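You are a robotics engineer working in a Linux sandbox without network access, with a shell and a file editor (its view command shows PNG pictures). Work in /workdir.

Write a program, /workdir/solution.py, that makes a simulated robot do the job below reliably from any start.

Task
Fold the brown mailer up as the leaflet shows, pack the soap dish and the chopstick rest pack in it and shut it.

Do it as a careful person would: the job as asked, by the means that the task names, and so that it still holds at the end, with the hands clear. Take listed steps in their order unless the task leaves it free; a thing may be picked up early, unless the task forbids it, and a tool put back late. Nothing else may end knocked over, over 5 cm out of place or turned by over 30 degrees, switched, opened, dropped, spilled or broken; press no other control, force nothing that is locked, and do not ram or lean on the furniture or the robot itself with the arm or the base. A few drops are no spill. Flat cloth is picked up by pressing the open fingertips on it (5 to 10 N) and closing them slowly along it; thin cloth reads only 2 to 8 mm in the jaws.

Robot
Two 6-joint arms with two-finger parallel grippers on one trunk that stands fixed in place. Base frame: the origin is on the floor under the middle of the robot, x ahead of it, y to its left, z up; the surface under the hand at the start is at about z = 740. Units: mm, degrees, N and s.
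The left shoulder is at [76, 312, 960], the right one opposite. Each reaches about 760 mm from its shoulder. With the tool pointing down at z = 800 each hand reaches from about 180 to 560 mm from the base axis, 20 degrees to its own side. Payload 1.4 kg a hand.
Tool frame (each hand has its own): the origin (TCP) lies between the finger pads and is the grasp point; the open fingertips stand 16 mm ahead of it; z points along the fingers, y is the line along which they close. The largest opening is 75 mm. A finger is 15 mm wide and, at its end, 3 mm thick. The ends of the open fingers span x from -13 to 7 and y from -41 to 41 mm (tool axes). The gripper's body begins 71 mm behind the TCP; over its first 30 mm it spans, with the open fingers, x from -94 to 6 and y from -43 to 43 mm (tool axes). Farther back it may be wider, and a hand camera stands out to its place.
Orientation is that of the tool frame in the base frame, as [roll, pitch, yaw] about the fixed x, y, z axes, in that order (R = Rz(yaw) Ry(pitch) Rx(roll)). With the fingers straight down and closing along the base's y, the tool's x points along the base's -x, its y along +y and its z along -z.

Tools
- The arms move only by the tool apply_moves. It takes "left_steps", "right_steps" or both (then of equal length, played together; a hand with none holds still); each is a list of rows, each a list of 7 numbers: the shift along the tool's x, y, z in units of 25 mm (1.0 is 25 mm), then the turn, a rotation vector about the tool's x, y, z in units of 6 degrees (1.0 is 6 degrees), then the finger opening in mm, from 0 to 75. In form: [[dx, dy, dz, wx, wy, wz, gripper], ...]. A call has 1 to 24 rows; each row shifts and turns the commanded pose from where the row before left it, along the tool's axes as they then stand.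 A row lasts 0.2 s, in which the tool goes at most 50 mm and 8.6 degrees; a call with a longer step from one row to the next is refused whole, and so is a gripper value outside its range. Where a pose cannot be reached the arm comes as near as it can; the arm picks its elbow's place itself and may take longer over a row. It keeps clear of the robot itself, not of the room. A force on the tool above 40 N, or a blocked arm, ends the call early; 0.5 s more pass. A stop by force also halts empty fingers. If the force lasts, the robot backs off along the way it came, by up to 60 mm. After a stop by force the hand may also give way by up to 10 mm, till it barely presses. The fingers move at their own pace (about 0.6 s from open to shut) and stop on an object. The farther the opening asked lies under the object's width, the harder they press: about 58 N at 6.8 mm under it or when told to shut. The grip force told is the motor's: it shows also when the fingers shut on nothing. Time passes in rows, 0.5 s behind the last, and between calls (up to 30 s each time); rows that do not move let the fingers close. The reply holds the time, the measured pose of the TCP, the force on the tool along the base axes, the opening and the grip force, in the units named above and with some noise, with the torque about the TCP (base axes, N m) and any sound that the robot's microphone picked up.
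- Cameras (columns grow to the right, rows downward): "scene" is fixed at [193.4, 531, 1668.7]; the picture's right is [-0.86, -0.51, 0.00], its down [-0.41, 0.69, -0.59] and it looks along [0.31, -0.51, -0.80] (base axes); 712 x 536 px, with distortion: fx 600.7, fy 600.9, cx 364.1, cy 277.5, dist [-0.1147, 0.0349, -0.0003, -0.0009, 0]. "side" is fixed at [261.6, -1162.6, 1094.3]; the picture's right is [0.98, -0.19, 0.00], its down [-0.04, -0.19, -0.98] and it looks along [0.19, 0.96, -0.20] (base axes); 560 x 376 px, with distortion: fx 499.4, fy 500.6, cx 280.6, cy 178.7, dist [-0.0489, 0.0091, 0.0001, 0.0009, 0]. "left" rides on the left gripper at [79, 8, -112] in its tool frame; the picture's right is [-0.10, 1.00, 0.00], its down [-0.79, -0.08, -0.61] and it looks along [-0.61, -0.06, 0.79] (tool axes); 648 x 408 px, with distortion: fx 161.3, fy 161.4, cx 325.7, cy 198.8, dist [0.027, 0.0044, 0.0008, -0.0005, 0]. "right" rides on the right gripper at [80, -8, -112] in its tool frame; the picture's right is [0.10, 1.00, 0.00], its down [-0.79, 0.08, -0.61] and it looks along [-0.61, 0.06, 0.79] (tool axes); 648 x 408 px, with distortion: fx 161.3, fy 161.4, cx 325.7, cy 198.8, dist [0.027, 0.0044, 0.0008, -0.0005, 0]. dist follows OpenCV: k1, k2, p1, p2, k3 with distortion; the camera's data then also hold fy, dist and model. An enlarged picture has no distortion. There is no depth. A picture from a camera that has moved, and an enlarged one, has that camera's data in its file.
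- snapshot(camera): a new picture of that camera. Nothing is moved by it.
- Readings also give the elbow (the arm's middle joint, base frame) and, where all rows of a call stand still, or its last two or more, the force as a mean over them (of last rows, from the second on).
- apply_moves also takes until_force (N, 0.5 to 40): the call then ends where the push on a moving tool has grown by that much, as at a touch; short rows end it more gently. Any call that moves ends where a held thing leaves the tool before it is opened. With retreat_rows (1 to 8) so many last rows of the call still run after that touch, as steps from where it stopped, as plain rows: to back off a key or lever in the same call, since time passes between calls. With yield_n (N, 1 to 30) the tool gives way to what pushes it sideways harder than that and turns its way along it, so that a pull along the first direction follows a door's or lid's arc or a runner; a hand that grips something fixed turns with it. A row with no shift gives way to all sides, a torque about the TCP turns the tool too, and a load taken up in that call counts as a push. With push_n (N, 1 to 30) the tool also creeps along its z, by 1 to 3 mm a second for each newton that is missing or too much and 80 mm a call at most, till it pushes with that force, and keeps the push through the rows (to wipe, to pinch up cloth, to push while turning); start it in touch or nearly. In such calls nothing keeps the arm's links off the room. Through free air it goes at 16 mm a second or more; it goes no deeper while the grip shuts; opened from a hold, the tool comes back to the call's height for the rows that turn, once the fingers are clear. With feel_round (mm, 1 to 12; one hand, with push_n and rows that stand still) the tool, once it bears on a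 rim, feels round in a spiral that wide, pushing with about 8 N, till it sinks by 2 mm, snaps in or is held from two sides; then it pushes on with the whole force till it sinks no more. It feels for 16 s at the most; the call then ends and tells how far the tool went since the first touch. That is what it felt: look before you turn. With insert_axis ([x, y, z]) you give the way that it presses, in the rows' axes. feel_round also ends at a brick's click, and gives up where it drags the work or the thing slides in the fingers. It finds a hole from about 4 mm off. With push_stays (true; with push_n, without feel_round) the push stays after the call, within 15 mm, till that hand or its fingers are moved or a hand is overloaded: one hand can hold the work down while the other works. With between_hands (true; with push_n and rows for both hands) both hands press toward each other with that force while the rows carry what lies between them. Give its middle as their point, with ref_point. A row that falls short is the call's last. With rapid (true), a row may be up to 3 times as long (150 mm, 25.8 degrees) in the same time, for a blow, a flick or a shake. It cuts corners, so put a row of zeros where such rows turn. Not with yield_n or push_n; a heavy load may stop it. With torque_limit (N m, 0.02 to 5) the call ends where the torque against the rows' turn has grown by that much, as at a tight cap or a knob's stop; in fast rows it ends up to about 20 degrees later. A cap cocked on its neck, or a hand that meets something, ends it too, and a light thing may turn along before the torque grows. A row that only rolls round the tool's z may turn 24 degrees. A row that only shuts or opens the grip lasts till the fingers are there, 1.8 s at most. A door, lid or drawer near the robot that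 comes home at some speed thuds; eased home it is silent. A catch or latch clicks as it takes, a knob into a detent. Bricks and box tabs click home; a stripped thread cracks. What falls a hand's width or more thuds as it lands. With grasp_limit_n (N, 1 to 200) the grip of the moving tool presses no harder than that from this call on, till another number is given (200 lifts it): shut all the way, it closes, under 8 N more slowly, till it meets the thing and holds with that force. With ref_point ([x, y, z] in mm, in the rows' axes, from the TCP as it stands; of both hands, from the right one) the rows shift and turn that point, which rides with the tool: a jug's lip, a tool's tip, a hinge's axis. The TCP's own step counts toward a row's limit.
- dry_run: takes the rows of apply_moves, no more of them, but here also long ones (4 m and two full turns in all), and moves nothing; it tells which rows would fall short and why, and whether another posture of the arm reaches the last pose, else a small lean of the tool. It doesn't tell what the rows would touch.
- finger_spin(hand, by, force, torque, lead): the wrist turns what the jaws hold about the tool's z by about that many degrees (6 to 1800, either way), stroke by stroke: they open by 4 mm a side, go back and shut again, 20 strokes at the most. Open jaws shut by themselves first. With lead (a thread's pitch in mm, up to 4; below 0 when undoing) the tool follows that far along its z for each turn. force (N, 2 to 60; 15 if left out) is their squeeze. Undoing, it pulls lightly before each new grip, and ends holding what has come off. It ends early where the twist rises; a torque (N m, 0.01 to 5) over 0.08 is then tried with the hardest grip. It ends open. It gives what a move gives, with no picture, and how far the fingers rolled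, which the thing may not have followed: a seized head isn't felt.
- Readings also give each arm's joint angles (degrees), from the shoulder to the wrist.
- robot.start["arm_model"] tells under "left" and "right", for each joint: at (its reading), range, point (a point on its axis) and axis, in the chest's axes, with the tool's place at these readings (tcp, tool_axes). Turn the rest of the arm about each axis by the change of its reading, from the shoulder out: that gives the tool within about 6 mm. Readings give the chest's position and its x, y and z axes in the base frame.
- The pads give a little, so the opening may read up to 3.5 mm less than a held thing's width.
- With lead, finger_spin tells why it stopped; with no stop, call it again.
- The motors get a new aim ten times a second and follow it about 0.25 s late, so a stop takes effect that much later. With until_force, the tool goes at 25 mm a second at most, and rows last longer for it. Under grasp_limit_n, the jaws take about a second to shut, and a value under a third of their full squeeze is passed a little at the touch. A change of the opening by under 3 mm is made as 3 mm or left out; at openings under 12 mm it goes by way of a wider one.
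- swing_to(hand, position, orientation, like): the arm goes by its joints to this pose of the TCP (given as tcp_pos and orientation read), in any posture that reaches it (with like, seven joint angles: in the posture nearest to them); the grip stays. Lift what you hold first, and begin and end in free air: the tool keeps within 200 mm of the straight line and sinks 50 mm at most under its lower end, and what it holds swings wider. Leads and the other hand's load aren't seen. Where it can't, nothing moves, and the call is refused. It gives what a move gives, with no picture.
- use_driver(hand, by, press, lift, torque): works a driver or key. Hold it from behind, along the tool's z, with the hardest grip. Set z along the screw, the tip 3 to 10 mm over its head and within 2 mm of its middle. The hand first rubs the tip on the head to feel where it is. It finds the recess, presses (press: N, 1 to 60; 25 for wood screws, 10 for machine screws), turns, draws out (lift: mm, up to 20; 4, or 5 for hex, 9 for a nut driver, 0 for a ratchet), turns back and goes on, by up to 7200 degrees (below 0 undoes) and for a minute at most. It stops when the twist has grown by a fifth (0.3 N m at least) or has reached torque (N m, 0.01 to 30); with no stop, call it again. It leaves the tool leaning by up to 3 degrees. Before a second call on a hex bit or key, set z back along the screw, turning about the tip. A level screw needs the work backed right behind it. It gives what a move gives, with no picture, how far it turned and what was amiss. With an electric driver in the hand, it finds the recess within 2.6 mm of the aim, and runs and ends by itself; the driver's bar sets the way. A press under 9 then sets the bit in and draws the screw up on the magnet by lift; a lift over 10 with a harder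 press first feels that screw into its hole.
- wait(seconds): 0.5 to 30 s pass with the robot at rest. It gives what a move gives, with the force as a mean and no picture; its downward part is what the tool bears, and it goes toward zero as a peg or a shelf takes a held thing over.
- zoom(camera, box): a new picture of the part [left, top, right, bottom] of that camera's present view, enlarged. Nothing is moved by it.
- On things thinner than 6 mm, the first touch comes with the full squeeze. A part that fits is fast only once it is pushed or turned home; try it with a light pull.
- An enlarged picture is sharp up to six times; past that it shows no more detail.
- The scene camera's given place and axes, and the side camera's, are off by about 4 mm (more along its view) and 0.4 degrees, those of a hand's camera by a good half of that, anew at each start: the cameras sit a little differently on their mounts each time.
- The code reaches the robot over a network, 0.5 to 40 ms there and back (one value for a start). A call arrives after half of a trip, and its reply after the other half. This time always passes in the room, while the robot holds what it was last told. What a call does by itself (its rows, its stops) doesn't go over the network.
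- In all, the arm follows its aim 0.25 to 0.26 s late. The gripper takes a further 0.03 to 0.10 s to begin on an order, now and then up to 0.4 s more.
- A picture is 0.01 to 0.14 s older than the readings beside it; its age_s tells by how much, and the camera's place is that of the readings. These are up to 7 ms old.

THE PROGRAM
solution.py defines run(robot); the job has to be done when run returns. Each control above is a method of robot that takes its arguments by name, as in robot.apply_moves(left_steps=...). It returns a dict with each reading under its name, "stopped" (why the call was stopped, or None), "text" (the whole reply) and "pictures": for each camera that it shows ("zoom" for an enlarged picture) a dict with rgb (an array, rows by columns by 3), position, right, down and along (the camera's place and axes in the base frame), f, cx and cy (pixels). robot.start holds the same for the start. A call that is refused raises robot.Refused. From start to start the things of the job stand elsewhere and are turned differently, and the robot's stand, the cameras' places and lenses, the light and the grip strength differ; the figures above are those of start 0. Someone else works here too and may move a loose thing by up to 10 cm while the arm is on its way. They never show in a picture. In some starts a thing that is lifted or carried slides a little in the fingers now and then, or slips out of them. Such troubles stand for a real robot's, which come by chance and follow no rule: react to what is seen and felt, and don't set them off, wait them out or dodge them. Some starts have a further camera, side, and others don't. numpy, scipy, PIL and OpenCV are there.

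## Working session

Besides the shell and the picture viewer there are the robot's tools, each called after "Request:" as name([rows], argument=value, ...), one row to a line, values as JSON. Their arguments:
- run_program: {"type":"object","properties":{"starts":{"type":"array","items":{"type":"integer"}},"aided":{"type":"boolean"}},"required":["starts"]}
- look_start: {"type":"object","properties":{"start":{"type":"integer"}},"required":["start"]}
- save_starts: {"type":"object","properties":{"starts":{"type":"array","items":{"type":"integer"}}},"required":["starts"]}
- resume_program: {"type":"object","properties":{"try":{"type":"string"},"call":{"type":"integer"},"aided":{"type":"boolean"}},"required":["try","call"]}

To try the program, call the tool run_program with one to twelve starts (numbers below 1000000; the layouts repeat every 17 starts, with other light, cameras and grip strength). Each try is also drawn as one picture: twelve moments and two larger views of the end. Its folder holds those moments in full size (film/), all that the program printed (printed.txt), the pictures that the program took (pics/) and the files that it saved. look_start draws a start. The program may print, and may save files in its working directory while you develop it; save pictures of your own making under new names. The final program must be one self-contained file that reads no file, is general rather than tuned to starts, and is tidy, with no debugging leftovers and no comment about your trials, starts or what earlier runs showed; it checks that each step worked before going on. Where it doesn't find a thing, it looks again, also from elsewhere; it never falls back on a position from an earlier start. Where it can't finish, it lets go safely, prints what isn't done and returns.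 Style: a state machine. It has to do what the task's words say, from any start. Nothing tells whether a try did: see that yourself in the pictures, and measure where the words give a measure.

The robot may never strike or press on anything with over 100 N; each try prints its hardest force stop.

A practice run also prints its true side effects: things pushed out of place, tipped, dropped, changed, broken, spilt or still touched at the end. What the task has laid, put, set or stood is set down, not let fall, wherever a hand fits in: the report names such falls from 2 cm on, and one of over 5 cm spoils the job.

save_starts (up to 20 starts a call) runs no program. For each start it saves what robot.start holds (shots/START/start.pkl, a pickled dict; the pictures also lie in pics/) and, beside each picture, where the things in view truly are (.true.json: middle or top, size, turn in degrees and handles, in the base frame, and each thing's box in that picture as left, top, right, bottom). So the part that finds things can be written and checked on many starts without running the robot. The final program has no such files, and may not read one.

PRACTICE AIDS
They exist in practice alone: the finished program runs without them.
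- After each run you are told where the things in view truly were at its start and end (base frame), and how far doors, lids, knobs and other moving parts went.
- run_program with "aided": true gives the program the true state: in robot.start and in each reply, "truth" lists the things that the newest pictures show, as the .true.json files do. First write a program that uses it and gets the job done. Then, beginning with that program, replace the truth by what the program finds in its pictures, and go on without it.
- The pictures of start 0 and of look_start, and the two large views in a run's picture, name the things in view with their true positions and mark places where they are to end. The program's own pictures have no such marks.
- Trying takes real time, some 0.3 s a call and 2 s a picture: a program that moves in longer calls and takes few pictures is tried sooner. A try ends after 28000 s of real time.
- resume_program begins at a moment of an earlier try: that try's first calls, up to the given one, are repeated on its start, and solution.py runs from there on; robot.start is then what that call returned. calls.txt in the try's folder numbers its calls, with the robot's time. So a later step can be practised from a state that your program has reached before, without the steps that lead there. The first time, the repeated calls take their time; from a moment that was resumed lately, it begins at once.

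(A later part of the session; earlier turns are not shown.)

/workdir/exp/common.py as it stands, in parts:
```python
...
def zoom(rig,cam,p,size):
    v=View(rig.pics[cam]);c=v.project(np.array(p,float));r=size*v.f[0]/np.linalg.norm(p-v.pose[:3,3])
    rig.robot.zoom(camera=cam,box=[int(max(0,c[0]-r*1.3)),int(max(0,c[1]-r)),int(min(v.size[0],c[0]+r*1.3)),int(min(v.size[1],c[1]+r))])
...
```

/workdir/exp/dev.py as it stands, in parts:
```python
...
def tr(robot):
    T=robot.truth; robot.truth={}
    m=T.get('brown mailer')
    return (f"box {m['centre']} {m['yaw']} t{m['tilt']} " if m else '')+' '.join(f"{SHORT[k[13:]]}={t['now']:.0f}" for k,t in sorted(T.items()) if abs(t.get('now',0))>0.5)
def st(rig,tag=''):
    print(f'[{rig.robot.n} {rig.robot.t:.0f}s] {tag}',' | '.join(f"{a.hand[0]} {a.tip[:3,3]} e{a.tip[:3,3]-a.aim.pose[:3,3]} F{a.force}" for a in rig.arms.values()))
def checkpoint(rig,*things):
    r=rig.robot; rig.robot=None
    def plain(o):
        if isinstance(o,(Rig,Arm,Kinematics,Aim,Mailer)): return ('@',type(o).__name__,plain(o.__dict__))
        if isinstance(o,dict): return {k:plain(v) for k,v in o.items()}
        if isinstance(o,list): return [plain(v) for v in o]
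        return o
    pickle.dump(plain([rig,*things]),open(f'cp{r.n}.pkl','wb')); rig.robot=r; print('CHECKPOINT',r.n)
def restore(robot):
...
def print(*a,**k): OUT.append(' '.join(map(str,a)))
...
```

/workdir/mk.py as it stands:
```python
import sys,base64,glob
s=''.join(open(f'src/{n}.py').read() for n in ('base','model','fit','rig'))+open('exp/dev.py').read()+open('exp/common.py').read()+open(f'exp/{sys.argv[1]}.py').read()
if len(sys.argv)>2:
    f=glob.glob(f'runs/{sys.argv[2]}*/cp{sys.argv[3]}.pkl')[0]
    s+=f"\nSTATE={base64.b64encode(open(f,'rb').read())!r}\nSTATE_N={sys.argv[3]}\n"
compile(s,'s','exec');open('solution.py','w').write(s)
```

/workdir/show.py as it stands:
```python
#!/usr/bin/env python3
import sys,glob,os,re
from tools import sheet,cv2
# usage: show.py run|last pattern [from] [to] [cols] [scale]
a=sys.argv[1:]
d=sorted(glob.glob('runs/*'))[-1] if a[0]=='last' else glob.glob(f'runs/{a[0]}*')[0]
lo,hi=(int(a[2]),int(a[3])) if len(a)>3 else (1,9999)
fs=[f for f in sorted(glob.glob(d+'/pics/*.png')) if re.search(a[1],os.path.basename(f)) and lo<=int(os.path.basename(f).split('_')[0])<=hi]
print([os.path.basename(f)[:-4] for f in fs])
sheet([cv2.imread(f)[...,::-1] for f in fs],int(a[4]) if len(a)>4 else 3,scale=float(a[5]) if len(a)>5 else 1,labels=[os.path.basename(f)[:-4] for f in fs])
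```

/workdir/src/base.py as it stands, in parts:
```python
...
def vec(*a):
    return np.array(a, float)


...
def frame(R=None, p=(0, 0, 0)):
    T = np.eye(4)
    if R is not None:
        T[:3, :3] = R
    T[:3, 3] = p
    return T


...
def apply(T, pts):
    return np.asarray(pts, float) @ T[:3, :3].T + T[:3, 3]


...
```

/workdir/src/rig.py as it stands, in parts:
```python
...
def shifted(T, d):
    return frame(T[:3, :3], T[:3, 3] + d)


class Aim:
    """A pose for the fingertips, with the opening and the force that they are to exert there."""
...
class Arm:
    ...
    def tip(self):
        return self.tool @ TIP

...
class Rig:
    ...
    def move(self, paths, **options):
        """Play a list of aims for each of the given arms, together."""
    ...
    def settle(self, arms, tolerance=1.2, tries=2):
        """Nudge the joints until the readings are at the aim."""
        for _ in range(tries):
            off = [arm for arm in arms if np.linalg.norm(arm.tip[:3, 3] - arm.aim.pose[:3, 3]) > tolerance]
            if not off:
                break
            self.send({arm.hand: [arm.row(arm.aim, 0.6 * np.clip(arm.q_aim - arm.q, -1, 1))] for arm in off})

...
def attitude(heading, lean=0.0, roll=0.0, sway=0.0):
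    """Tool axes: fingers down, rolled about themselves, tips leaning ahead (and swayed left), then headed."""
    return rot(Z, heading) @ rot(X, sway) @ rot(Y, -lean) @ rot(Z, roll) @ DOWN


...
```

View /workdir/pics/m.png

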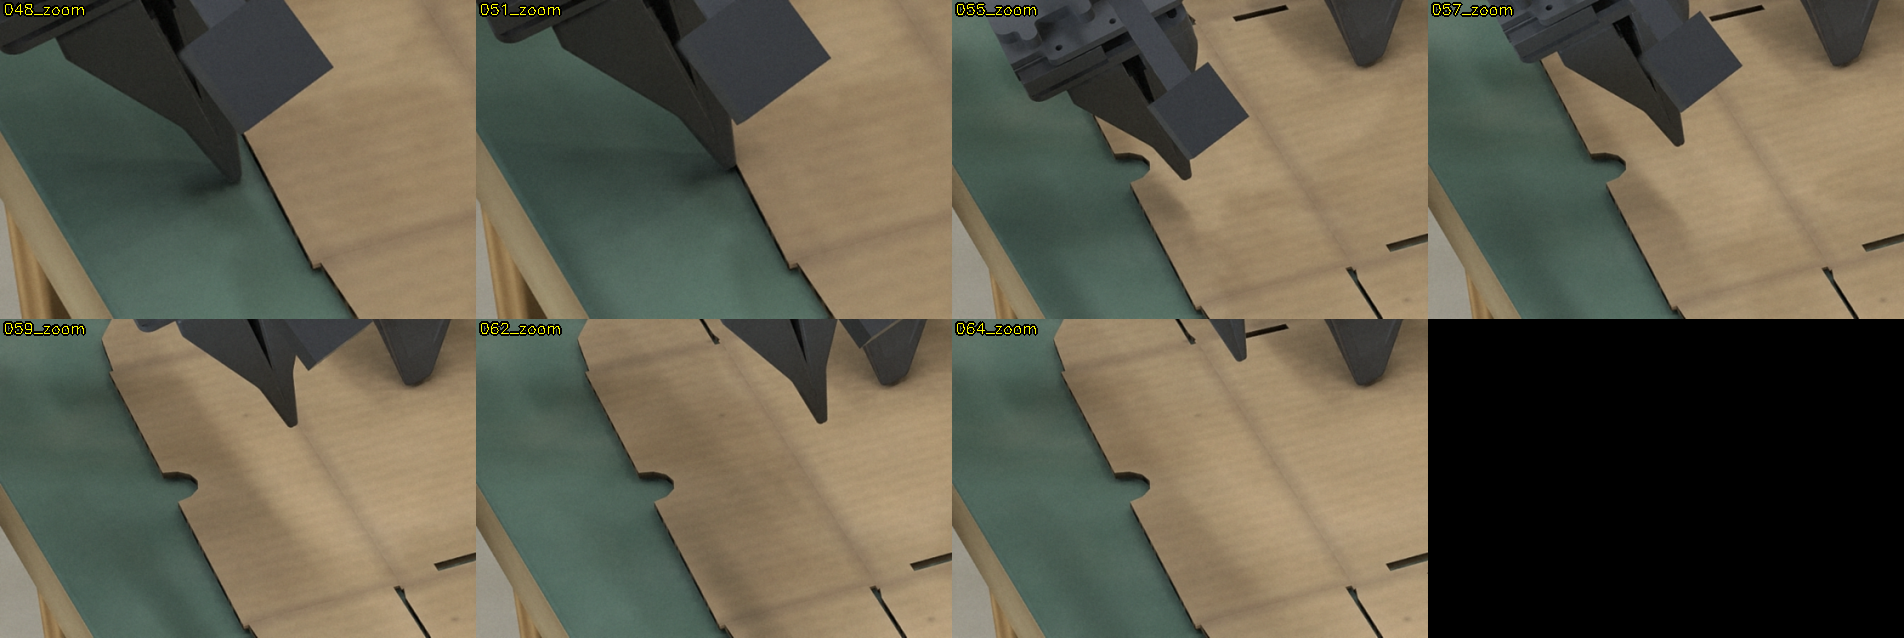

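```bash
cd /workdir && cat runs/010*/printed.txt | head; ls runs/010*; cat >> exp/common.py <<'E'
def pad(R,p,w,toward):
    """tip frame such that the finger whose pad faces `toward` has its inner tip edge at p"""
    s=np.sign(R[:,1]@toward)
    return frame(R,np.array(p,float)+s*R[:,1]*w/2)
E
cat > exp/e6.py <<'E'
def main(robot):
    rig,m=restore(robot);L,R=rig.arms['left'],rig.arms['right']
    B=m.pose;W=40
    A=attitude(m.yaw+90,20,90,0)
    def arc(a,r): return apply(B,(55,-57.5-r*math.cos(math.radians(a)),z0+r*math.sin(math.radians(a))))
    def rad(a): return B[:3,:3]@vec(0,math.cos(math.radians(a)),-math.sin(math.radians(a)))
    def P(a,r): return pad(A,arc(a,r),W,rad(0))
    z0=2
    T=P(0,63)
    rig.move({R:[Aim(shifted(R.aim.pose,Z*20),W),Aim(shifted(T,Z*20),W),Aim(shifted(T,6*Z),pace=10)]});rig.settle([R]);st(rig,'hover')
    rig.move({R:[Aim(T,pace=3),Aim(T,force=-1.5*Z)]});st(rig,'down')
    z0+=R.tip[2,3]-T[2,3]
    zoom(rig,'side',arc(0,60),30)
    rig.move({R:[Aim(P(0,60),force=-1.5*Z+2*rad(0),pace=2),Aim(P(0,60),force=-1.5*Z+6*rad(0))]});st(rig,'in')
    zoom(rig,'side',arc(0,60),30)
    a0=0
    for a1 in (2,5,10,20,40,60,80):
        rig.move({R:[Aim(P(a,60),force=5*rad(a)) for a in np.linspace(a0,a1,5)[1:]]});st(rig,f'arc{a1}');a0=a1
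        zoom(rig,'side',arc(a1,50),45);print(tr(robot))
    checkpoint(rig,m)
E
python3 mk.py e6 010 37
```

```text
real 39 CHECKPOINT 56
calls.txt
cp37.pkl
cp56.pkl
film
film.png
log.pkl
out.txt
pics
printed.txt
solution.py
```

Request:
resume_program(try="010_start12", call=37, aided=true)

```text
start 12: the program ran to its end; ended at 60 s after 21 calls; force stops 0; side effects: post box is still touched; picture: runs/011_start12/film.png
truly, at the start (base frame, mm): brown mailer middle [384.0, -7.0, 741.0], turned -128.0 degrees; soap dish middle [530.0, 313.0, 749.0], turned 112.0 degrees; brown mailer inside top [387.0, -9.0, 743.0], turned -128.0 degrees; chopstick rest pack middle [433.0, -319.0, 748.0], turned 134.0 degrees; brown mailer right back ear middle [379.0, -155.0, 741.0], turned to 0.0 degrees (shut 90.0, open 0.0); brown mailer right outer wall middle [306.0, -109.0, 741.0], turned to -0.0 degrees (shut 90.0, open 0.0); brown mailer right wall top middle [285.0, -135.0, 741.0], turned to 0.0 degrees (shut 90.0, open 0.0); brown mailer right inner wall middle [265.0, -161.0, 741.0], turned to 0.0 degrees (shut 90.0, open 0.0); brown mailer right lid wing middle [456.0, -200.0, 741.0], turned to 0.0 degrees (shut 90.0, open 0.0); brown mailer back wall middle [453.0, -60.0, 741.0], turned to -0.0 degrees (shut 90.0, open 0.0); brown mailer right front ear middle [242.0, -50.0, 741.0], turned to -0.0 degrees (shut 90.0, open 0.0); brown mailer lid middle [521.0, -113.0, 741.0], turned to -0.0 degrees (shut 90.0, open 0.0); brown mailer front wall middle [315.0, 46.0, 741.0], turned to 0.0 degrees (shut 90.0, open 0.0); brown mailer tuck flap middle [587.0, -163.0, 741.0], turned to -0.0 degrees (shut 90.0, open 0.0); brown mailer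 left back ear middle [526.0, 36.0, 741.0], turned to 0.0 degrees (shut 90.0, open 0.0); brown mailer left lid wing middle [589.0, -27.0, 741.0], turned to 0.0 degrees (shut 90.0, open 0.0)
truly, at the end (base frame, mm): brown mailer middle [412.0, 2.0, 741.0], turned -95.0 degrees; soap dish middle [530.0, 313.0, 749.0], turned 112.0 degrees; brown mailer inside top [416.0, 1.0, 743.0], turned -95.0 degrees; chopstick rest pack middle [433.0, -319.0, 748.0], turned 134.0 degrees; brown mailer left outer wall middle [423.0, 130.0, 742.0], turned to 0.0 degrees (shut 90.0, open 0.0); brown mailer front wall middle [325.0, 9.0, 742.0], turned to 1.1 degrees (shut 90.0, open 0.0); brown mailer right front ear middle [316.0, -111.0, 742.0], turned to 0.0 degrees (shut 90.0, open 0.0); brown mailer back wall middle [500.0, -6.0, 742.0], turned to 0.0 degrees (shut 90.0, open 0.0); brown mailer right outer wall middle [401.0, -126.0, 742.0], turned to 0.0 degrees (shut 90.0, open 0.0); brown mailer left front ear middle [337.0, 129.0, 742.0], turned to 0.0 degrees (shut 90.0, open 0.0); brown mailer left back ear middle [508.0, 114.0, 742.0], turned to 0.0 degrees (shut 90.0, open 0.0); brown mailer left wall top middle [426.0, 163.0, 742.0], turned to 0.1 degrees (shut 90.0, open 0.0); brown mailer right wall top middle [398.0, -160.0, 742.0], turned to 0.0 degrees (shut 90.0, open 0.0); brown mailer left inner wall middle [429.0, 196.0, 742.0], turned to -0.0 degrees (shut 90.0, open 0.0); brown mailer right inner wall middle [396.0, -192.0, 742.0], turned to -0.0 degrees (shut 90.0, open 0.0); brown mailer right back ear middle [488.0, -126.0, 742.0], turned to 0.0 degrees (shut 90.0, open 0.0)
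truly, parts that move: brown mailer right back ear turns from 90 (shut) to 0 (open) degrees: 0 at the start, 0 to 0 on the way, 0 at the end; brown mailer right outer wall turns from 90 (shut) to 0 (open) degrees: -0 at the start, -0 to -0 on the way, 0 at the end; brown mailer right wall top turns from 90 (shut) to 0 (open) degrees: 0 at the start, 0 to 0 on the way, 0 at the end; brown mailer right inner wall turns from 90 (shut) to 0 (open) degrees: 0 at the start, 0 to 0 on the way, -0 at the end; brown mailer right lid wing turns from 90 (shut) to 0 (open) degrees: 0 at the start, 0 to 0 on the way, 0 at the end; brown mailer back wall turns from 90 (shut) to 0 (open) degrees: -0 at the start, -0 to -0 on the way, 0 at the end; brown mailer right front ear turns from 90 (shut) to 0 (open) degrees: -0 at the start, -0 to -0 on the way, 0 at the end; brown mailer lid turns from 90 (shut) to 0 (open) degrees: -0 at the start, -0 to -0 on the way, -0 at the end
real 20 CHECKPOINT 58
```

```bash
cd /workdir && ./p; ./show.py last zoom 1 999 5 0.65
```

```text
runs/011_start12
[40 48s] hover l [409.3 36.5 741.8] e[-3.3 1.9 -1. ] F[1.3 2.4 15.9] | r [303.4 -44. 752.7] e[-0. -2.8 -2.2] F[-1.2 -2.1 0.1]
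[41 49s] down l [409.3 36.5 741.7] e[-3.3 1.9 -1.1] F[0. 2.9 16. ] | r [302.9 -42.6 749.7] e[-0.6 -1.3 0.9] F[-1.7 -2.5 4.7]
[43 50s] in l [409.3 36.5 741.7] e[-3.3 1.9 -1.1] F[-0.4 1.7 17.2] | r [308.4 -42.8 750.1] e[2. -1.3 0.4] F[-4.9 -0.6 2.7]
[45 52s] arc2 l [409.3 36.5 741.7] e[-3.3 1.9 -1.1] F[-0.1 2.1 16.2] | r [308.3 -42.2 751.2] e[1.8 -0.7 -0.6] F[-2.9 -1.2 -2.2]
box [412.0, 2.0, 741.0] -95.0 t0
[47 53s] arc5 l [409.3 36.4 741.8] e[-3.3 1.8 -1. ] F[-1. 3. 17.5] | r [311.5 -43. 755.3] e[4.8 -1.5 0.4] F[-0.8 0.3 -1.3]
box [412.0, 2.0, 741.0] -95.0 t0 front=1
[49 54s] arc10 l [409.3 36.4 741.9] e[-3.3 1.8 -0.9] F[1.5 2.3 16.6] | r [320.9 -37. 765.5] e[13.6 4.6 5.4] F[0.6 0.9 -0.6]
box [412.0, 2.0, 741.0] -95.0 t0 front=1
[51 56s] arc20 l [409.3 36.4 741.9] e[-3.3 1.8 -0.9] F[-1.7 2.1 16. ] | r [324.3 -37.7 774. ] e[14.2 4.1 3.8] F[0. 0.5 -0.7]
box [412.0, 2.0, 741.0] -95.0 t0 front=1
[53 57s] arc40 l [409.3 36.3 741.9] e[-3.3 1.7 -0.9] F[0. 3.4 16.1] | r [330.7 -43.4 787.2] e[10.3 -0.7 -1. ] F[0.9 2.5 -0.5]
box [412.0, 2.0, 741.0] -95.0 t0 front=1
[55 58s] arc60 l [409.3 36.3 741.9] e[-3.3 1.7 -0.9] F[-1. 2. 16.] | r [339.7 -47.2 797. ] e[3.4 -3.1 -4.7] F[-1.3 -1.5 -0.7]
box [412.0, 2.0, 741.0] -95.0 t0 front=1
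[57 60s] arc80 l [409.3 36.3 741.9] e[-3.3 1.7 -0.9] F[-0.2 2.1 16.4] | r [351.1 -50.8 797.7] e[-4.7 -5. -11.1] F[-2.7 -2.9 1.5]
box [412.0, 2.0, 741.0] -95.0 t0 front=1
CHECKPOINT 58
['054_zoom', '056_zoom', '059_zoom', '061_zoom', '063_zoom', '065_zoom', '068_zoom', '070_zoom', '072_zoom']
```

View /workdir/pics/m.png

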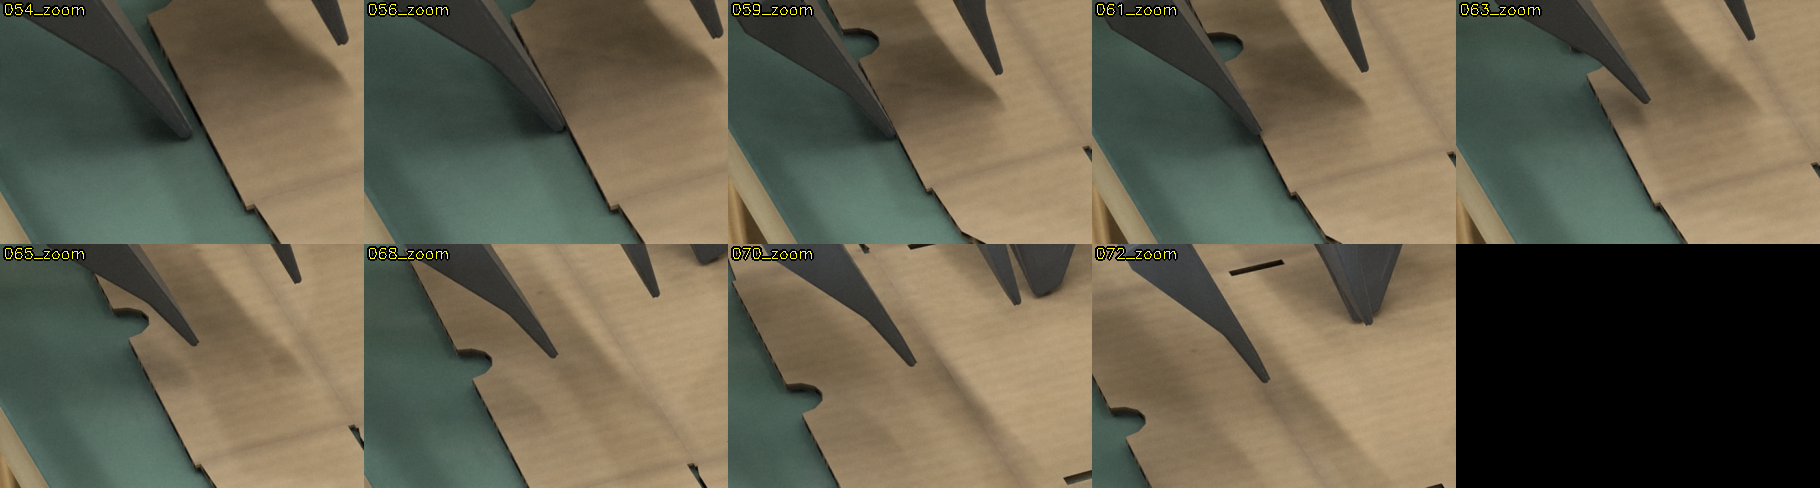

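```bash
cd /workdir && cat > exp/e6.py <<'E'
def main(robot):
    rig,m=restore(robot);L,R=rig.arms['left'],rig.arms['right']
    B=m.pose;W=30;F=13
    A=attitude(m.yaw+90,30,90,0)
    def arc(a,r): return apply(B,(55,-57.5-r*math.cos(math.radians(a)),z0+r*math.sin(math.radians(a))))
    def rad(a): return B[:3,:3]@vec(0,math.cos(math.radians(a)),-math.sin(math.radians(a)))
    def P(a,r): return pad(A,arc(a,r),W,rad(0))
    z0=2.5
    T=P(0,63)
    rig.move({L:[Aim(L.aim.pose,force=-25*Z)],R:[Aim(shifted(R.aim.pose,Z*20),W),Aim(shifted(T,Z*20),W),Aim(shifted(T,6*Z),pace=10)]});rig.settle([R]);st(rig,'hover')
    rig.move({R:[Aim(T,pace=3),Aim(T,force=-1.5*Z)]});st(rig,'down')
    z0+=R.tip[2,3]-T[2,3]
    rig.move({R:[Aim(P(0,60),force=-1.5*Z+2*rad(0),pace=2),Aim(P(0,58),force=-2.5*Z+F*rad(0))]});st(rig,'in')
    zoom(rig,'side',arc(0,60),30)
    a0=0
    for a1 in (2,4,7,10,20,40):
        rig.move({R:[Aim(P(a,58),force=F*rad(a)) for a in np.linspace(a0,a1,5)[1:]]});st(rig,f'arc{a1}');a0=a1
        zoom(rig,'side',arc(a1,50),45);print(tr(robot))
    checkpoint(rig,m)
E
python3 mk.py e6 010 37
```

```text
(no output)
```

Request:
resume_program(try="010_start12", call=37, aided=true)

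```text
start 12: the program ran to its end; ended at 59 s after 18 calls; force stops 0; side effects: post box is still touched; picture: runs/012_start12/film.png
truly, at the start (base frame, mm): brown mailer middle [384.0, -7.0, 741.0], turned -128.0 degrees; soap dish middle [530.0, 313.0, 749.0], turned 112.0 degrees; brown mailer inside top [387.0, -9.0, 743.0], turned -128.0 degrees; chopstick rest pack middle [433.0, -319.0, 748.0], turned 134.0 degrees; brown mailer right back ear middle [379.0, -155.0, 741.0], turned to 0.0 degrees (shut 90.0, open 0.0); brown mailer right outer wall middle [306.0, -109.0, 741.0], turned to -0.0 degrees (shut 90.0, open 0.0); brown mailer right wall top middle [285.0, -135.0, 741.0], turned to 0.0 degrees (shut 90.0, open 0.0); brown mailer right inner wall middle [265.0, -161.0, 741.0], turned to 0.0 degrees (shut 90.0, open 0.0); brown mailer right lid wing middle [456.0, -200.0, 741.0], turned to 0.0 degrees (shut 90.0, open 0.0); brown mailer back wall middle [453.0, -60.0, 741.0], turned to -0.0 degrees (shut 90.0, open 0.0); brown mailer right front ear middle [242.0, -50.0, 741.0], turned to -0.0 degrees (shut 90.0, open 0.0); brown mailer lid middle [521.0, -113.0, 741.0], turned to -0.0 degrees (shut 90.0, open 0.0); brown mailer front wall middle [315.0, 46.0, 741.0], turned to 0.0 degrees (shut 90.0, open 0.0); brown mailer tuck flap middle [587.0, -163.0, 741.0], turned to -0.0 degrees (shut 90.0, open 0.0); brown mailer left back ear middle [526.0, 36.0, 741.0], turned to 0.0 degrees (shut 90.0, open 0.0); brown mailer left lid wing middle [589.0, -27.0, 741.0], turned to 0.0 degrees (shut 90.0, open 0.0)
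truly, at the end (base frame, mm): brown mailer middle [417.0, 2.0, 741.0], turned -92.0 degrees; soap dish middle [530.0, 313.0, 749.0], turned 112.0 degrees; brown mailer inside top [421.0, 2.0, 743.0], turned -92.0 degrees; chopstick rest pack middle [433.0, -319.0, 748.0], turned 134.0 degrees; brown mailer front wall middle [330.0, 6.0, 741.0], turned to 0.0 degrees (shut 90.0, open 0.0); brown mailer right front ear middle [327.0, -115.0, 742.0], turned to 0.0 degrees (shut 90.0, open 0.0); brown mailer left outer wall middle [423.0, 130.0, 742.0], turned to 0.1 degrees (shut 90.0, open 0.0); brown mailer back wall middle [505.0, -1.0, 742.0], turned to 0.0 degrees (shut 90.0, open 0.0); brown mailer left front ear middle [336.0, 126.0, 742.0], turned to 0.0 degrees (shut 90.0, open 0.0); brown mailer left back ear middle [508.0, 119.0, 742.0], turned to 0.1 degrees (shut 90.0, open 0.0); brown mailer left wall top middle [424.0, 164.0, 742.0], turned to 0.1 degrees (shut 90.0, open 0.0); brown mailer right outer wall middle [412.0, -126.0, 742.0], turned to 0.0 degrees (shut 90.0, open 0.0); brown mailer right wall top middle [411.0, -160.0, 742.0], turned to 0.0 degrees (shut 90.0, open 0.0); brown mailer left inner wall middle [425.0, 197.0, 742.0], turned to -0.0 degrees (shut 90.0, open 0.0); brown mailer right inner wall middle [410.0, -192.0, 742.0], turned to -0.0 degrees (shut 90.0, open 0.0); brown mailer lid middle [591.0, -5.0, 742.0], turned to -0.0 degrees (shut 90.0, open 0.0)
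truly, parts that move: brown mailer right back ear turns from 90 (shut) to 0 (open) degrees: 0 at the start, 0 to 0 on the way, 0 at the end; brown mailer right outer wall turns from 90 (shut) to 0 (open) degrees: -0 at the start, -0 to -0 on the way, 0 at the end; brown mailer right wall top turns from 90 (shut) to 0 (open) degrees: 0 at the start, 0 to 0 on the way, 0 at the end; brown mailer right inner wall turns from 90 (shut) to 0 (open) degrees: 0 at the start, 0 to 0 on the way, -0 at the end; brown mailer right lid wing turns from 90 (shut) to 0 (open) degrees: 0 at the start, 0 to 0 on the way, 0 at the end; brown mailer back wall turns from 90 (shut) to 0 (open) degrees: -0 at the start, -0 to -0 on the way, 0 at the end; brown mailer right front ear turns from 90 (shut) to 0 (open) degrees: -0 at the start, -0 to -0 on the way, 0 at the end; brown mailer lid turns from 90 (shut) to 0 (open) degrees: -0 at the start, -0 to -0 on the way, -0 at the end
real 18 CHECKPOINT 55
```

```bash
cd /workdir && ./p; ./show.py last zoom 1 999 4 0.65
```

```text
runs/012_start12
[40 48s] hover l [406.4 37.6 738.8] e[-6.1 3. -4. ] F[0.8 4.8 26.4] | r [296.4 -41.8 754.5] e[-1.3 -1.1 -1.5] F[0.4 0.4 -0.7]
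[41 49s] down l [406.5 37.6 738.8] e[-6. 3. -4.] F[-1.3 5. 26.9] | r [297.8 -39.1 751.2] e[0.1 1.6 1.2] F[0. 0.3 3.8]
[42 51s] in l [409.8 38.1 738.6] e[-2.7 3.5 -4.2] F[0.7 4.4 25.3] | r [310.2 -46. 752. ] e[7.6 -4.9 0.8] F[-6.3 -1.4 -0.6]
[44 52s] arc2 l [409.9 38. 738.7] e[-2.6 3.4 -4.1] F[0.9 5.4 26.1] | r [333.6 -41.4 766.9] e[30.9 -0.2 13.6] F[-0.1 -0.8 -0.7]
box [417.0, 2.0, 741.0] -92.0 t0
[46 53s] arc4 l [409.9 38. 738.7] e[-2.6 3.4 -4.1] F[0.1 5.4 26.8] | r [336.2 -39.6 771.8] e[33.5 1.6 16.6] F[1. 2. -0.9]
box [417.0, 2.0, 741.0] -92.0 t0
[48 55s] arc7 l [409.9 38. 738.7] e[-2.6 3.4 -4.1] F[1. 4.4 26.4] | r [336.3 -38.5 773.1] e[33.2 2.7 14.8] F[-0.5 -1.9 -0.9]
box [417.0, 2.0, 741.0] -92.0 t0
[50 56s] arc10 l [409.9 38. 738.7] e[-2.6 3.4 -4.1] F[-0.4 5.1 26. ] | r [337.1 -39.3 776. ] e[33.6 1.9 14.7] F[0.4 -0.1 -0.3]
box [417.0, 2.0, 741.0] -92.0 t0
[52 57s] arc20 l [409.9 38. 738.7] e[-2.6 3.4 -4.1] F[0.5 4.3 25.3] | r [334.6 -43.3 780.8] e[28.5 -1.8 9.7] F[-0.7 0.8 0. ]
box [417.0, 2.0, 741.0] -92.0 t0
[54 59s] arc40 l [409.9 38. 738.7] e[-2.6 3.4 -4.1] F[0.6 5.1 25. ] | r [331.9 -49.4 784.6] e[15.7 -7. -3.9] F[0.6 -0.1 -1.5]
box [417.0, 2.0, 741.0] -92.0 t0
CHECKPOINT 55
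['056_zoom', '058_zoom', '060_zoom', '062_zoom', '065_zoom', '067_zoom', '069_zoom']
```

View /workdir/pics/m.png

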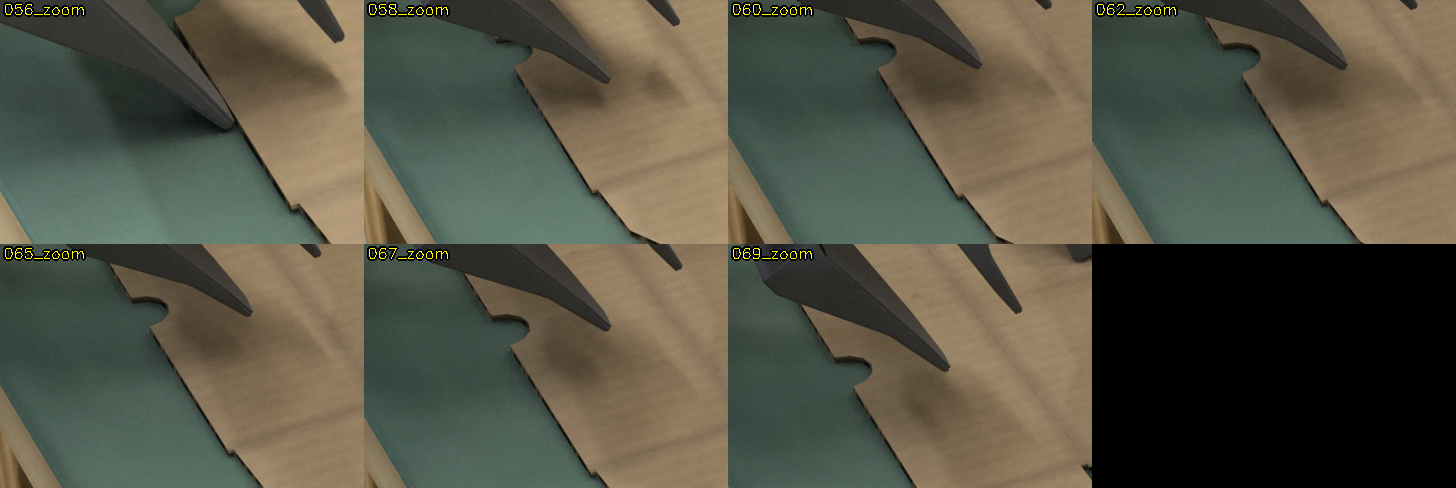

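```bash
cd /workdir && cat > exp/e7.py <<'E'
def main(robot):
    rig,m=restore(robot);L,R=rig.arms['left'],rig.arms['right']
    B=m.pose;W=30;F=6
    A=attitude(m.yaw+90,0,0,25)
    def arc(a,r): return apply(B,(98.3+r*math.cos(math.radians(a)),0,z0+r*math.sin(math.radians(a))))
    def rad(a): return B[:3,:3]@vec(-math.cos(math.radians(a)),0,-math.sin(math.radians(a)))
    def P(a,r): return pad(A,arc(a,r),W,rad(0))
    z0=2.5
    T=P(0,129)
    rig.move({R:[Aim(shifted(R.aim.pose,Z*20),W),Aim(shifted(T,Z*20),W),Aim(shifted(T,6*Z),pace=10)]});rig.settle([R]);st(rig,'hover')
    rig.move({R:[Aim(T,pace=3),Aim(T,force=-1.5*Z)]});st(rig,'down')
    z0+=R.tip[2,3]-T[2,3]
    zoom(rig,'side',arc(0,125),30)
    rig.move({R:[Aim(P(0,125),force=-1.5*Z+2*rad(0),pace=2),Aim(P(0,123),force=-1.5*Z+F*rad(0))]});st(rig,'in')
    zoom(rig,'side',arc(0,125),30)
    a0=0
    for a1 in (1,2,4,8,16,30):
        rig.move({R:[Aim(P(a,123),force=F*rad(a)) for a in np.linspace(a0,a1,5)[1:]]});st(rig,f'arc{a1}');a0=a1
        zoom(rig,'side',arc(a1,110),45);print(tr(robot))
    robot.snapshot(camera='scene');print(tr(robot))
    checkpoint(rig,m)
E
python3 mk.py e7 010 37
```

```text
(no output)
```

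Request:
resume_program(try="010_start12", call=37, aided=true)

```text
start 12: the program ran to its end; ended at 61 s after 20 calls; force stops 0; side effects: post box is still touched; picture: runs/013_start12/film.png
truly, at the start (base frame, mm): brown mailer middle [384.0, -7.0, 741.0], turned -128.0 degrees; soap dish middle [530.0, 313.0, 749.0], turned 112.0 degrees; brown mailer inside top [387.0, -9.0, 743.0], turned -128.0 degrees; chopstick rest pack middle [433.0, -319.0, 748.0], turned 134.0 degrees; brown mailer right back ear middle [379.0, -155.0, 741.0], turned to 0.0 degrees (shut 90.0, open 0.0); brown mailer right outer wall middle [306.0, -109.0, 741.0], turned to -0.0 degrees (shut 90.0, open 0.0); brown mailer right wall top middle [285.0, -135.0, 741.0], turned to 0.0 degrees (shut 90.0, open 0.0); brown mailer right inner wall middle [265.0, -161.0, 741.0], turned to 0.0 degrees (shut 90.0, open 0.0); brown mailer right lid wing middle [456.0, -200.0, 741.0], turned to 0.0 degrees (shut 90.0, open 0.0); brown mailer back wall middle [453.0, -60.0, 741.0], turned to -0.0 degrees (shut 90.0, open 0.0); brown mailer right front ear middle [242.0, -50.0, 741.0], turned to -0.0 degrees (shut 90.0, open 0.0); brown mailer lid middle [521.0, -113.0, 741.0], turned to -0.0 degrees (shut 90.0, open 0.0); brown mailer front wall middle [315.0, 46.0, 741.0], turned to 0.0 degrees (shut 90.0, open 0.0); brown mailer tuck flap middle [587.0, -163.0, 741.0], turned to -0.0 degrees (shut 90.0, open 0.0); brown mailer left back ear middle [526.0, 36.0, 741.0], turned to 0.0 degrees (shut 90.0, open 0.0); brown mailer left lid wing middle [589.0, -27.0, 741.0], turned to 0.0 degrees (shut 90.0, open 0.0)
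truly, at the end (base frame, mm): brown mailer middle [412.0, 2.0, 741.0], turned -95.0 degrees; soap dish middle [530.0, 313.0, 749.0], turned 112.0 degrees; brown mailer inside top [416.0, 1.0, 743.0], turned -95.0 degrees; chopstick rest pack middle [433.0, -319.0, 748.0], turned 134.0 degrees; brown mailer right inner wall middle [395.0, -192.0, 742.0], turned to 0.6 degrees (shut 90.0, open 0.0); brown mailer right wall top middle [398.0, -160.0, 742.0], turned to 0.4 degrees (shut 90.0, open 0.0); brown mailer left outer wall middle [423.0, 130.0, 742.0], turned to 0.0 degrees (shut 90.0, open 0.0); brown mailer front wall middle [325.0, 9.0, 742.0], turned to 0.0 degrees (shut 90.0, open 0.0); brown mailer right outer wall middle [401.0, -126.0, 741.0], turned to -0.0 degrees (shut 90.0, open 0.0); brown mailer back wall middle [499.0, -6.0, 742.0], turned to 0.0 degrees (shut 90.0, open 0.0); brown mailer left front ear middle [337.0, 129.0, 742.0], turned to 0.0 degrees (shut 90.0, open 0.0); brown mailer left back ear middle [508.0, 114.0, 742.0], turned to 0.0 degrees (shut 90.0, open 0.0); brown mailer left wall top middle [426.0, 163.0, 742.0], turned to 0.1 degrees (shut 90.0, open 0.0); brown mailer right front ear middle [316.0, -111.0, 742.0], turned to 0.0 degrees (shut 90.0, open 0.0); brown mailer right back ear middle [488.0, -126.0, 742.0], turned to 0.0 degrees (shut 90.0, open 0.0); brown mailer left inner wall middle [429.0, 196.0, 742.0], turned to -0.0 degrees (shut 90.0, open 0.0)
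truly, parts that move: brown mailer right back ear turns from 90 (shut) to 0 (open) degrees: 0 at the start, 0 to 0 on the way, 0 at the end; brown mailer right outer wall turns from 90 (shut) to 0 (open) degrees: -0 at the start, -0 to 3.5 on the way, -0 at the end; brown mailer right wall top turns from 90 (shut) to 0 (open) degrees: 0 at the start, 0 to 3.1 on the way, 0.4 at the end; brown mailer right inner wall turns from 90 (shut) to 0 (open) degrees: 0 at the start, 0 to 2.8 on the way, 0.6 at the end; brown mailer right lid wing turns from 90 (shut) to 0 (open) degrees: 0 at the start, 0 to 0 on the way, 0 at the end; brown mailer back wall turns from 90 (shut) to 0 (open) degrees: -0 at the start, -0 to -0 on the way, 0 at the end; brown mailer right front ear turns from 90 (shut) to 0 (open) degrees: -0 at the start, -0 to -0 on the way, 0 at the end; brown mailer lid turns from 90 (shut) to 0 (open) degrees: -0 at the start, -0 to -0 on the way, -0 at the end
real 22 CHECKPOINT 57
```

```bash
cd /workdir && ./p; ./show.py last zoom 1 999 4 0.65
```

```text
runs/013_start12
[40 50s] hover l [409.5 36.1 741.9] e[-3.1 1.5 -0.9] F[1.3 2.7 16. ] | r [390.7 -208.6 753.1] e[-0.5 -0.5 -1.7] F[-0.8 0.1 -0.2]
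[41 51s] down l [409.5 36.1 741.8] e[-3.1 1.5 -1. ] F[-0.5 3.2 16.8] | r [391.3 -208.4 747.7] e[0.2 -0.3 -1.1] F[-2.2 -0.4 1.5]
[43 53s] in l [409.5 36. 741.8] e[-3.1 1.4 -1. ] F[0.3 2.5 15.9] | r [391.8 -201.9 748.1] e[0.1 0.2 0.4] F[-1. -6.4 5.7]
[45 54s] arc1 l [409.5 36. 741.8] e[-3.1 1.4 -1. ] F[0.9 2.3 16.4] | r [391.8 -201.7 748.5] e[0.1 0.4 -1.3] F[0.8 -6.1 -0.2]
box [412.0, 2.0, 741.0] -95.0 t0
[47 56s] arc2 l [409.5 36. 741.8] e[-3.1 1.4 -1. ] F[-0.5 2.5 17.4] | r [391.8 -201.8 751.6] e[0.1 0.2 -0.4] F[-1.7 -3.7 -0.5]
box [412.0, 2.0, 741.0] -95.0 t0 outerR=1
[49 57s] arc4 l [409.5 36. 741.9] e[-3.1 1.4 -0.9] F[1.2 2.5 16.5] | r [391.7 -201.5 755.2] e[0. 0.3 -1. ] F[0. -3.8 -0.7]
box [412.0, 2.0, 741.0] -95.0 t0 innerR=1 outerR=2 topR=1
[51 58s] arc8 l [409.5 36. 741.9] e[-3.1 1.4 -0.9] F[-1.6 2.4 16.3] | r [392. -200.6 762.6] e[0.2 0.3 -2.2] F[-0.8 -4.7 0.4]
box [412.0, 2.0, 741.0] -95.0 t0 innerR=3 outerR=4 topR=3
[53 60s] arc16 l [409.5 36. 741.9] e[-3.1 1.4 -0.9] F[-0.6 3.1 16.5] | r [392.7 -185.1 782.3] e[0.7 12.3 0.7] F[0.4 0.5 -0.6]
box [412.0, 2.0, 741.0] -95.0 t0 innerR=1
[55 61s] arc30 l [409.5 36. 741.9] e[-3.1 1.4 -0.9] F[-0.3 3.4 17.3] | r [391.4 -175.6 807.8] e[-1.7 10.1 -1.4] F[0. -0.2 -0.6]
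box [412.0, 2.0, 741.0] -95.0 t0 innerR=1
box [412.0, 2.0, 741.0] -95.0 t0 innerR=1
CHECKPOINT 57
['055_zoom', '057_zoom', '059_zoom', '062_zoom', '064_zoom', '066_zoom', '068_zoom', '071_zoom']
```

View /workdir/pics/m.png

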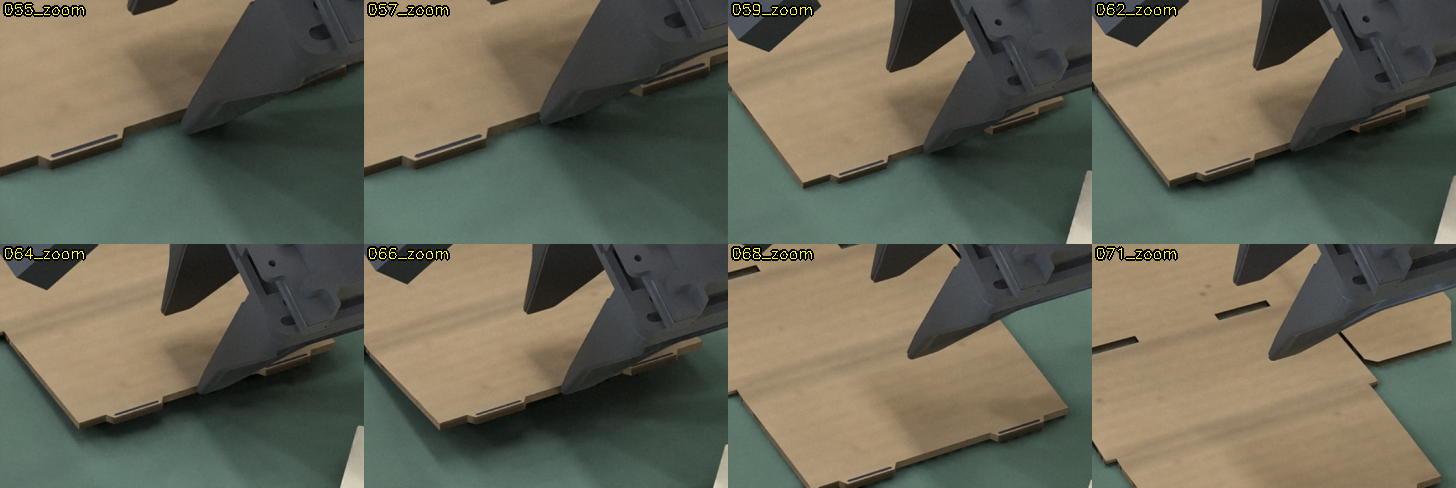

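```bash
cd /workdir && cat > exp/e6.py <<'E'
def main(robot):
    rig,m=restore(robot);L,R=rig.arms['left'],rig.arms['right']
    B=m.pose;W=30;F=6
    A=attitude(m.yaw+90,20,90,0)
    def arc(a,r): return apply(B,(40,-57.5-r*math.cos(math.radians(a)),z0+r*math.sin(math.radians(a))))
    def rad(a): return B[:3,:3]@vec(0,math.cos(math.radians(a)),-math.sin(math.radians(a)))
    def P(a,r): return pad(A,arc(a,r),W,rad(0))
    for k in range(3):
        z0=1.5
        T=P(0,63)
        rig.move({R:[Aim(shifted(R.aim.pose,Z*10),W),Aim(shifted(T,Z*20),W),Aim(shifted(T,6*Z),pace=10),Aim(T,pace=3),Aim(T,force=-1.5*Z)]});st(rig,'down')
        z0+=R.tip[2,3]-T[2,3]
        rig.move({R:[Aim(P(0,60),force=-1.5*Z+2*rad(0),pace=2),Aim(P(0,58),force=-2*Z+F*rad(0))]});st(rig,'in')
        zoom(rig,'side',arc(0,60),30)
        rig.move({R:[Aim(P(a,58),force=F*rad(a)+a/20*rad(a-90)) for a in (10,22,35)]});st(rig,f'arc')
        zoom(rig,'side',arc(20,50),45);print(tr(robot))
        rig.move({R:[Aim(P(30,62)),Aim(P(20,75))]})
        zoom(rig,'side',arc(20,50),45);print(tr(robot))
    checkpoint(rig,m)
E
python3 mk.py e6 010 37
```

```text
(no output)
```

Request:
resume_program(try="010_start12", call=37, aided=true)

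```text
start 12: the program ran to its end; ended at 62 s after 21 calls; force stops 0; side effects: post box is still touched; picture: runs/014_start12/film.png
truly, at the start (base frame, mm): brown mailer middle [384.0, -7.0, 741.0], turned -128.0 degrees; soap dish middle [530.0, 313.0, 749.0], turned 112.0 degrees; brown mailer inside top [387.0, -9.0, 743.0], turned -128.0 degrees; chopstick rest pack middle [433.0, -319.0, 748.0], turned 134.0 degrees; brown mailer right back ear middle [379.0, -155.0, 741.0], turned to 0.0 degrees (shut 90.0, open 0.0); brown mailer right outer wall middle [306.0, -109.0, 741.0], turned to -0.0 degrees (shut 90.0, open 0.0); brown mailer right wall top middle [285.0, -135.0, 741.0], turned to 0.0 degrees (shut 90.0, open 0.0); brown mailer right inner wall middle [265.0, -161.0, 741.0], turned to 0.0 degrees (shut 90.0, open 0.0); brown mailer right lid wing middle [456.0, -200.0, 741.0], turned to 0.0 degrees (shut 90.0, open 0.0); brown mailer back wall middle [453.0, -60.0, 741.0], turned to -0.0 degrees (shut 90.0, open 0.0); brown mailer right front ear middle [242.0, -50.0, 741.0], turned to -0.0 degrees (shut 90.0, open 0.0); brown mailer lid middle [521.0, -113.0, 741.0], turned to -0.0 degrees (shut 90.0, open 0.0); brown mailer front wall middle [315.0, 46.0, 741.0], turned to 0.0 degrees (shut 90.0, open 0.0); brown mailer tuck flap middle [587.0, -163.0, 741.0], turned to -0.0 degrees (shut 90.0, open 0.0); brown mailer left back ear middle [526.0, 36.0, 741.0], turned to 0.0 degrees (shut 90.0, open 0.0); brown mailer left lid wing middle [589.0, -27.0, 741.0], turned to 0.0 degrees (shut 90.0, open 0.0)
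truly, at the end (base frame, mm): brown mailer middle [415.0, 2.0, 741.0], turned -94.0 degrees; soap dish middle [530.0, 313.0, 749.0], turned 112.0 degrees; brown mailer inside top [419.0, 1.0, 743.0], turned -94.0 degrees; chopstick rest pack middle [433.0, -319.0, 748.0], turned 134.0 degrees; brown mailer front wall middle [328.0, 7.0, 742.0], turned to 1.2 degrees (shut 90.0, open 0.0); brown mailer left outer wall middle [423.0, 130.0, 742.0], turned to 0.1 degrees (shut 90.0, open 0.0); brown mailer right front ear middle [321.0, -113.0, 742.0], turned to 0.0 degrees (shut 90.0, open 0.0); brown mailer back wall middle [502.0, -4.0, 742.0], turned to 0.0 degrees (shut 90.0, open 0.0); brown mailer left front ear middle [337.0, 127.0, 742.0], turned to 0.0 degrees (shut 90.0, open 0.0); brown mailer left back ear middle [509.0, 116.0, 742.0], turned to 0.0 degrees (shut 90.0, open 0.0); brown mailer left wall top middle [425.0, 163.0, 742.0], turned to 0.1 degrees (shut 90.0, open 0.0); brown mailer left inner wall middle [428.0, 196.0, 742.0], turned to -0.0 degrees (shut 90.0, open 0.0); brown mailer right outer wall middle [406.0, -127.0, 742.0], turned to 0.0 degrees (shut 90.0, open 0.0); brown mailer right wall top middle [404.0, -160.0, 742.0], turned to 0.0 degrees (shut 90.0, open 0.0); brown mailer lid middle [588.0, -10.0, 742.0], turned to -0.0 degrees (shut 90.0, open 0.0); brown mailer right back ear middle [493.0, -124.0, 742.0], turned to 0.0 degrees (shut 90.0, open 0.0)
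truly, parts that move: brown mailer right back ear turns from 90 (shut) to 0 (open) degrees: 0 at the start, 0 to 0 on the way, 0 at the end; brown mailer right outer wall turns from 90 (shut) to 0 (open) degrees: -0 at the start, -0 to -0 on the way, 0 at the end; brown mailer right wall top turns from 90 (shut) to 0 (open) degrees: 0 at the start, 0 to 0 on the way, 0 at the end; brown mailer right inner wall turns from 90 (shut) to 0 (open) degrees: 0 at the start, 0 to 0 on the way, 0 at the end; brown mailer right lid wing turns from 90 (shut) to 0 (open) degrees: 0 at the start, 0 to 0 on the way, 0 at the end; brown mailer back wall turns from 90 (shut) to 0 (open) degrees: -0 at the start, -0 to -0 on the way, 0 at the end; brown mailer right front ear turns from 90 (shut) to 0 (open) degrees: -0 at the start, -0 to -0 on the way, 0 at the end; brown mailer lid turns from 90 (shut) to 0 (open) degrees: -0 at the start, -0 to -0 on the way, -0 at the end
real 23 CHECKPOINT 58
```

```bash
cd /workdir && ./p; ./show.py last zoom 1 999 3 0.55
```

```text
runs/014_start12
[38 47s] down l [409.5 36.1 741.8] e[-3.1 1.5 -1. ] F[-0.7 2.6 16.1] | r [300.1 -27.6 748.3] e[0. -1.6 1.7] F[-0.9 -0.3 3.8]
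[39 48s] in l [409.9 36.1 741.9] e[-2.7 1.5 -0.9] F[-1. 2.6 17.2] | r [306. -28.5 748.8] e[1. -2.2 0.5] F[-4.7 0. 1.2]
[41 49s] arc l [410.1 36.1 741.9] e[-2.5 1.5 -0.9] F[-0.8 3.1 16.4] | r [330.5 -24.5 785.2] e[15. 2.7 3.6] F[-0.6 -0.7 -1.7]
box [413.0, 2.0, 741.0] -94.0 t0 front=1
box [413.0, 2.0, 741.0] -94.0 t0 front=1
[45 52s] down l [410.1 36.1 741.9] e[-2.5 1.5 -0.9] F[1.5 2. 15.8] | r [298.6 -28. 748.4] e[-1.4 -2.1 1.8] F[-1.4 -0.6 4.3]
[46 54s] in l [410.2 36. 741.9] e[-2.4 1.4 -0.9] F[-0.2 2.8 14.4] | r [306.9 -28.1 749.1] e[1.9 -1.8 0.7] F[-4. -2.2 0. ]
[48 55s] arc l [410.5 36. 741.9] e[-2.1 1.4 -0.9] F[-0.1 3. 16.5] | r [331.4 -23.4 786.5] e[16. 3.8 4.9] F[0. -0.7 -0.5]
box [414.0, 2.0, 741.0] -94.0 t0
box [414.0, 2.0, 741.0] -94.0 t0
[52 58s] down l [410.5 36. 741.9] e[-2.1 1.4 -0.9] F[1.4 2.5 16.2] | r [299.6 -27.1 748.4] e[-0.5 -1.2 1.8] F[-1.2 0.9 5.7]
[53 60s] in l [410.5 36. 741.9] e[-2.1 1.4 -0.9] F[0.5 3.2 16.1] | r [307.9 -27.1 748.8] e[2.9 -0.7 0.4] F[-3.9 1. 1. ]
[55 61s] arc l [410.8 36. 741.7] e[-1.7 1.4 -1.1] F[-1.4 2.7 16.1] | r [331.3 -26.2 786.1] e[15.8 1.1 4.4] F[-1.7 -3.1 0.4]
box [415.0, 2.0, 741.0] -94.0 t0 front=1
box [415.0, 2.0, 741.0] -94.0 t0 front=1
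CHECKPOINT 58
['052_zoom', '054_zoom', '057_zoom', '060_zoom', '062_zoom', '065_zoom', '068_zoom', '070_zoom', '073_zoom']
```

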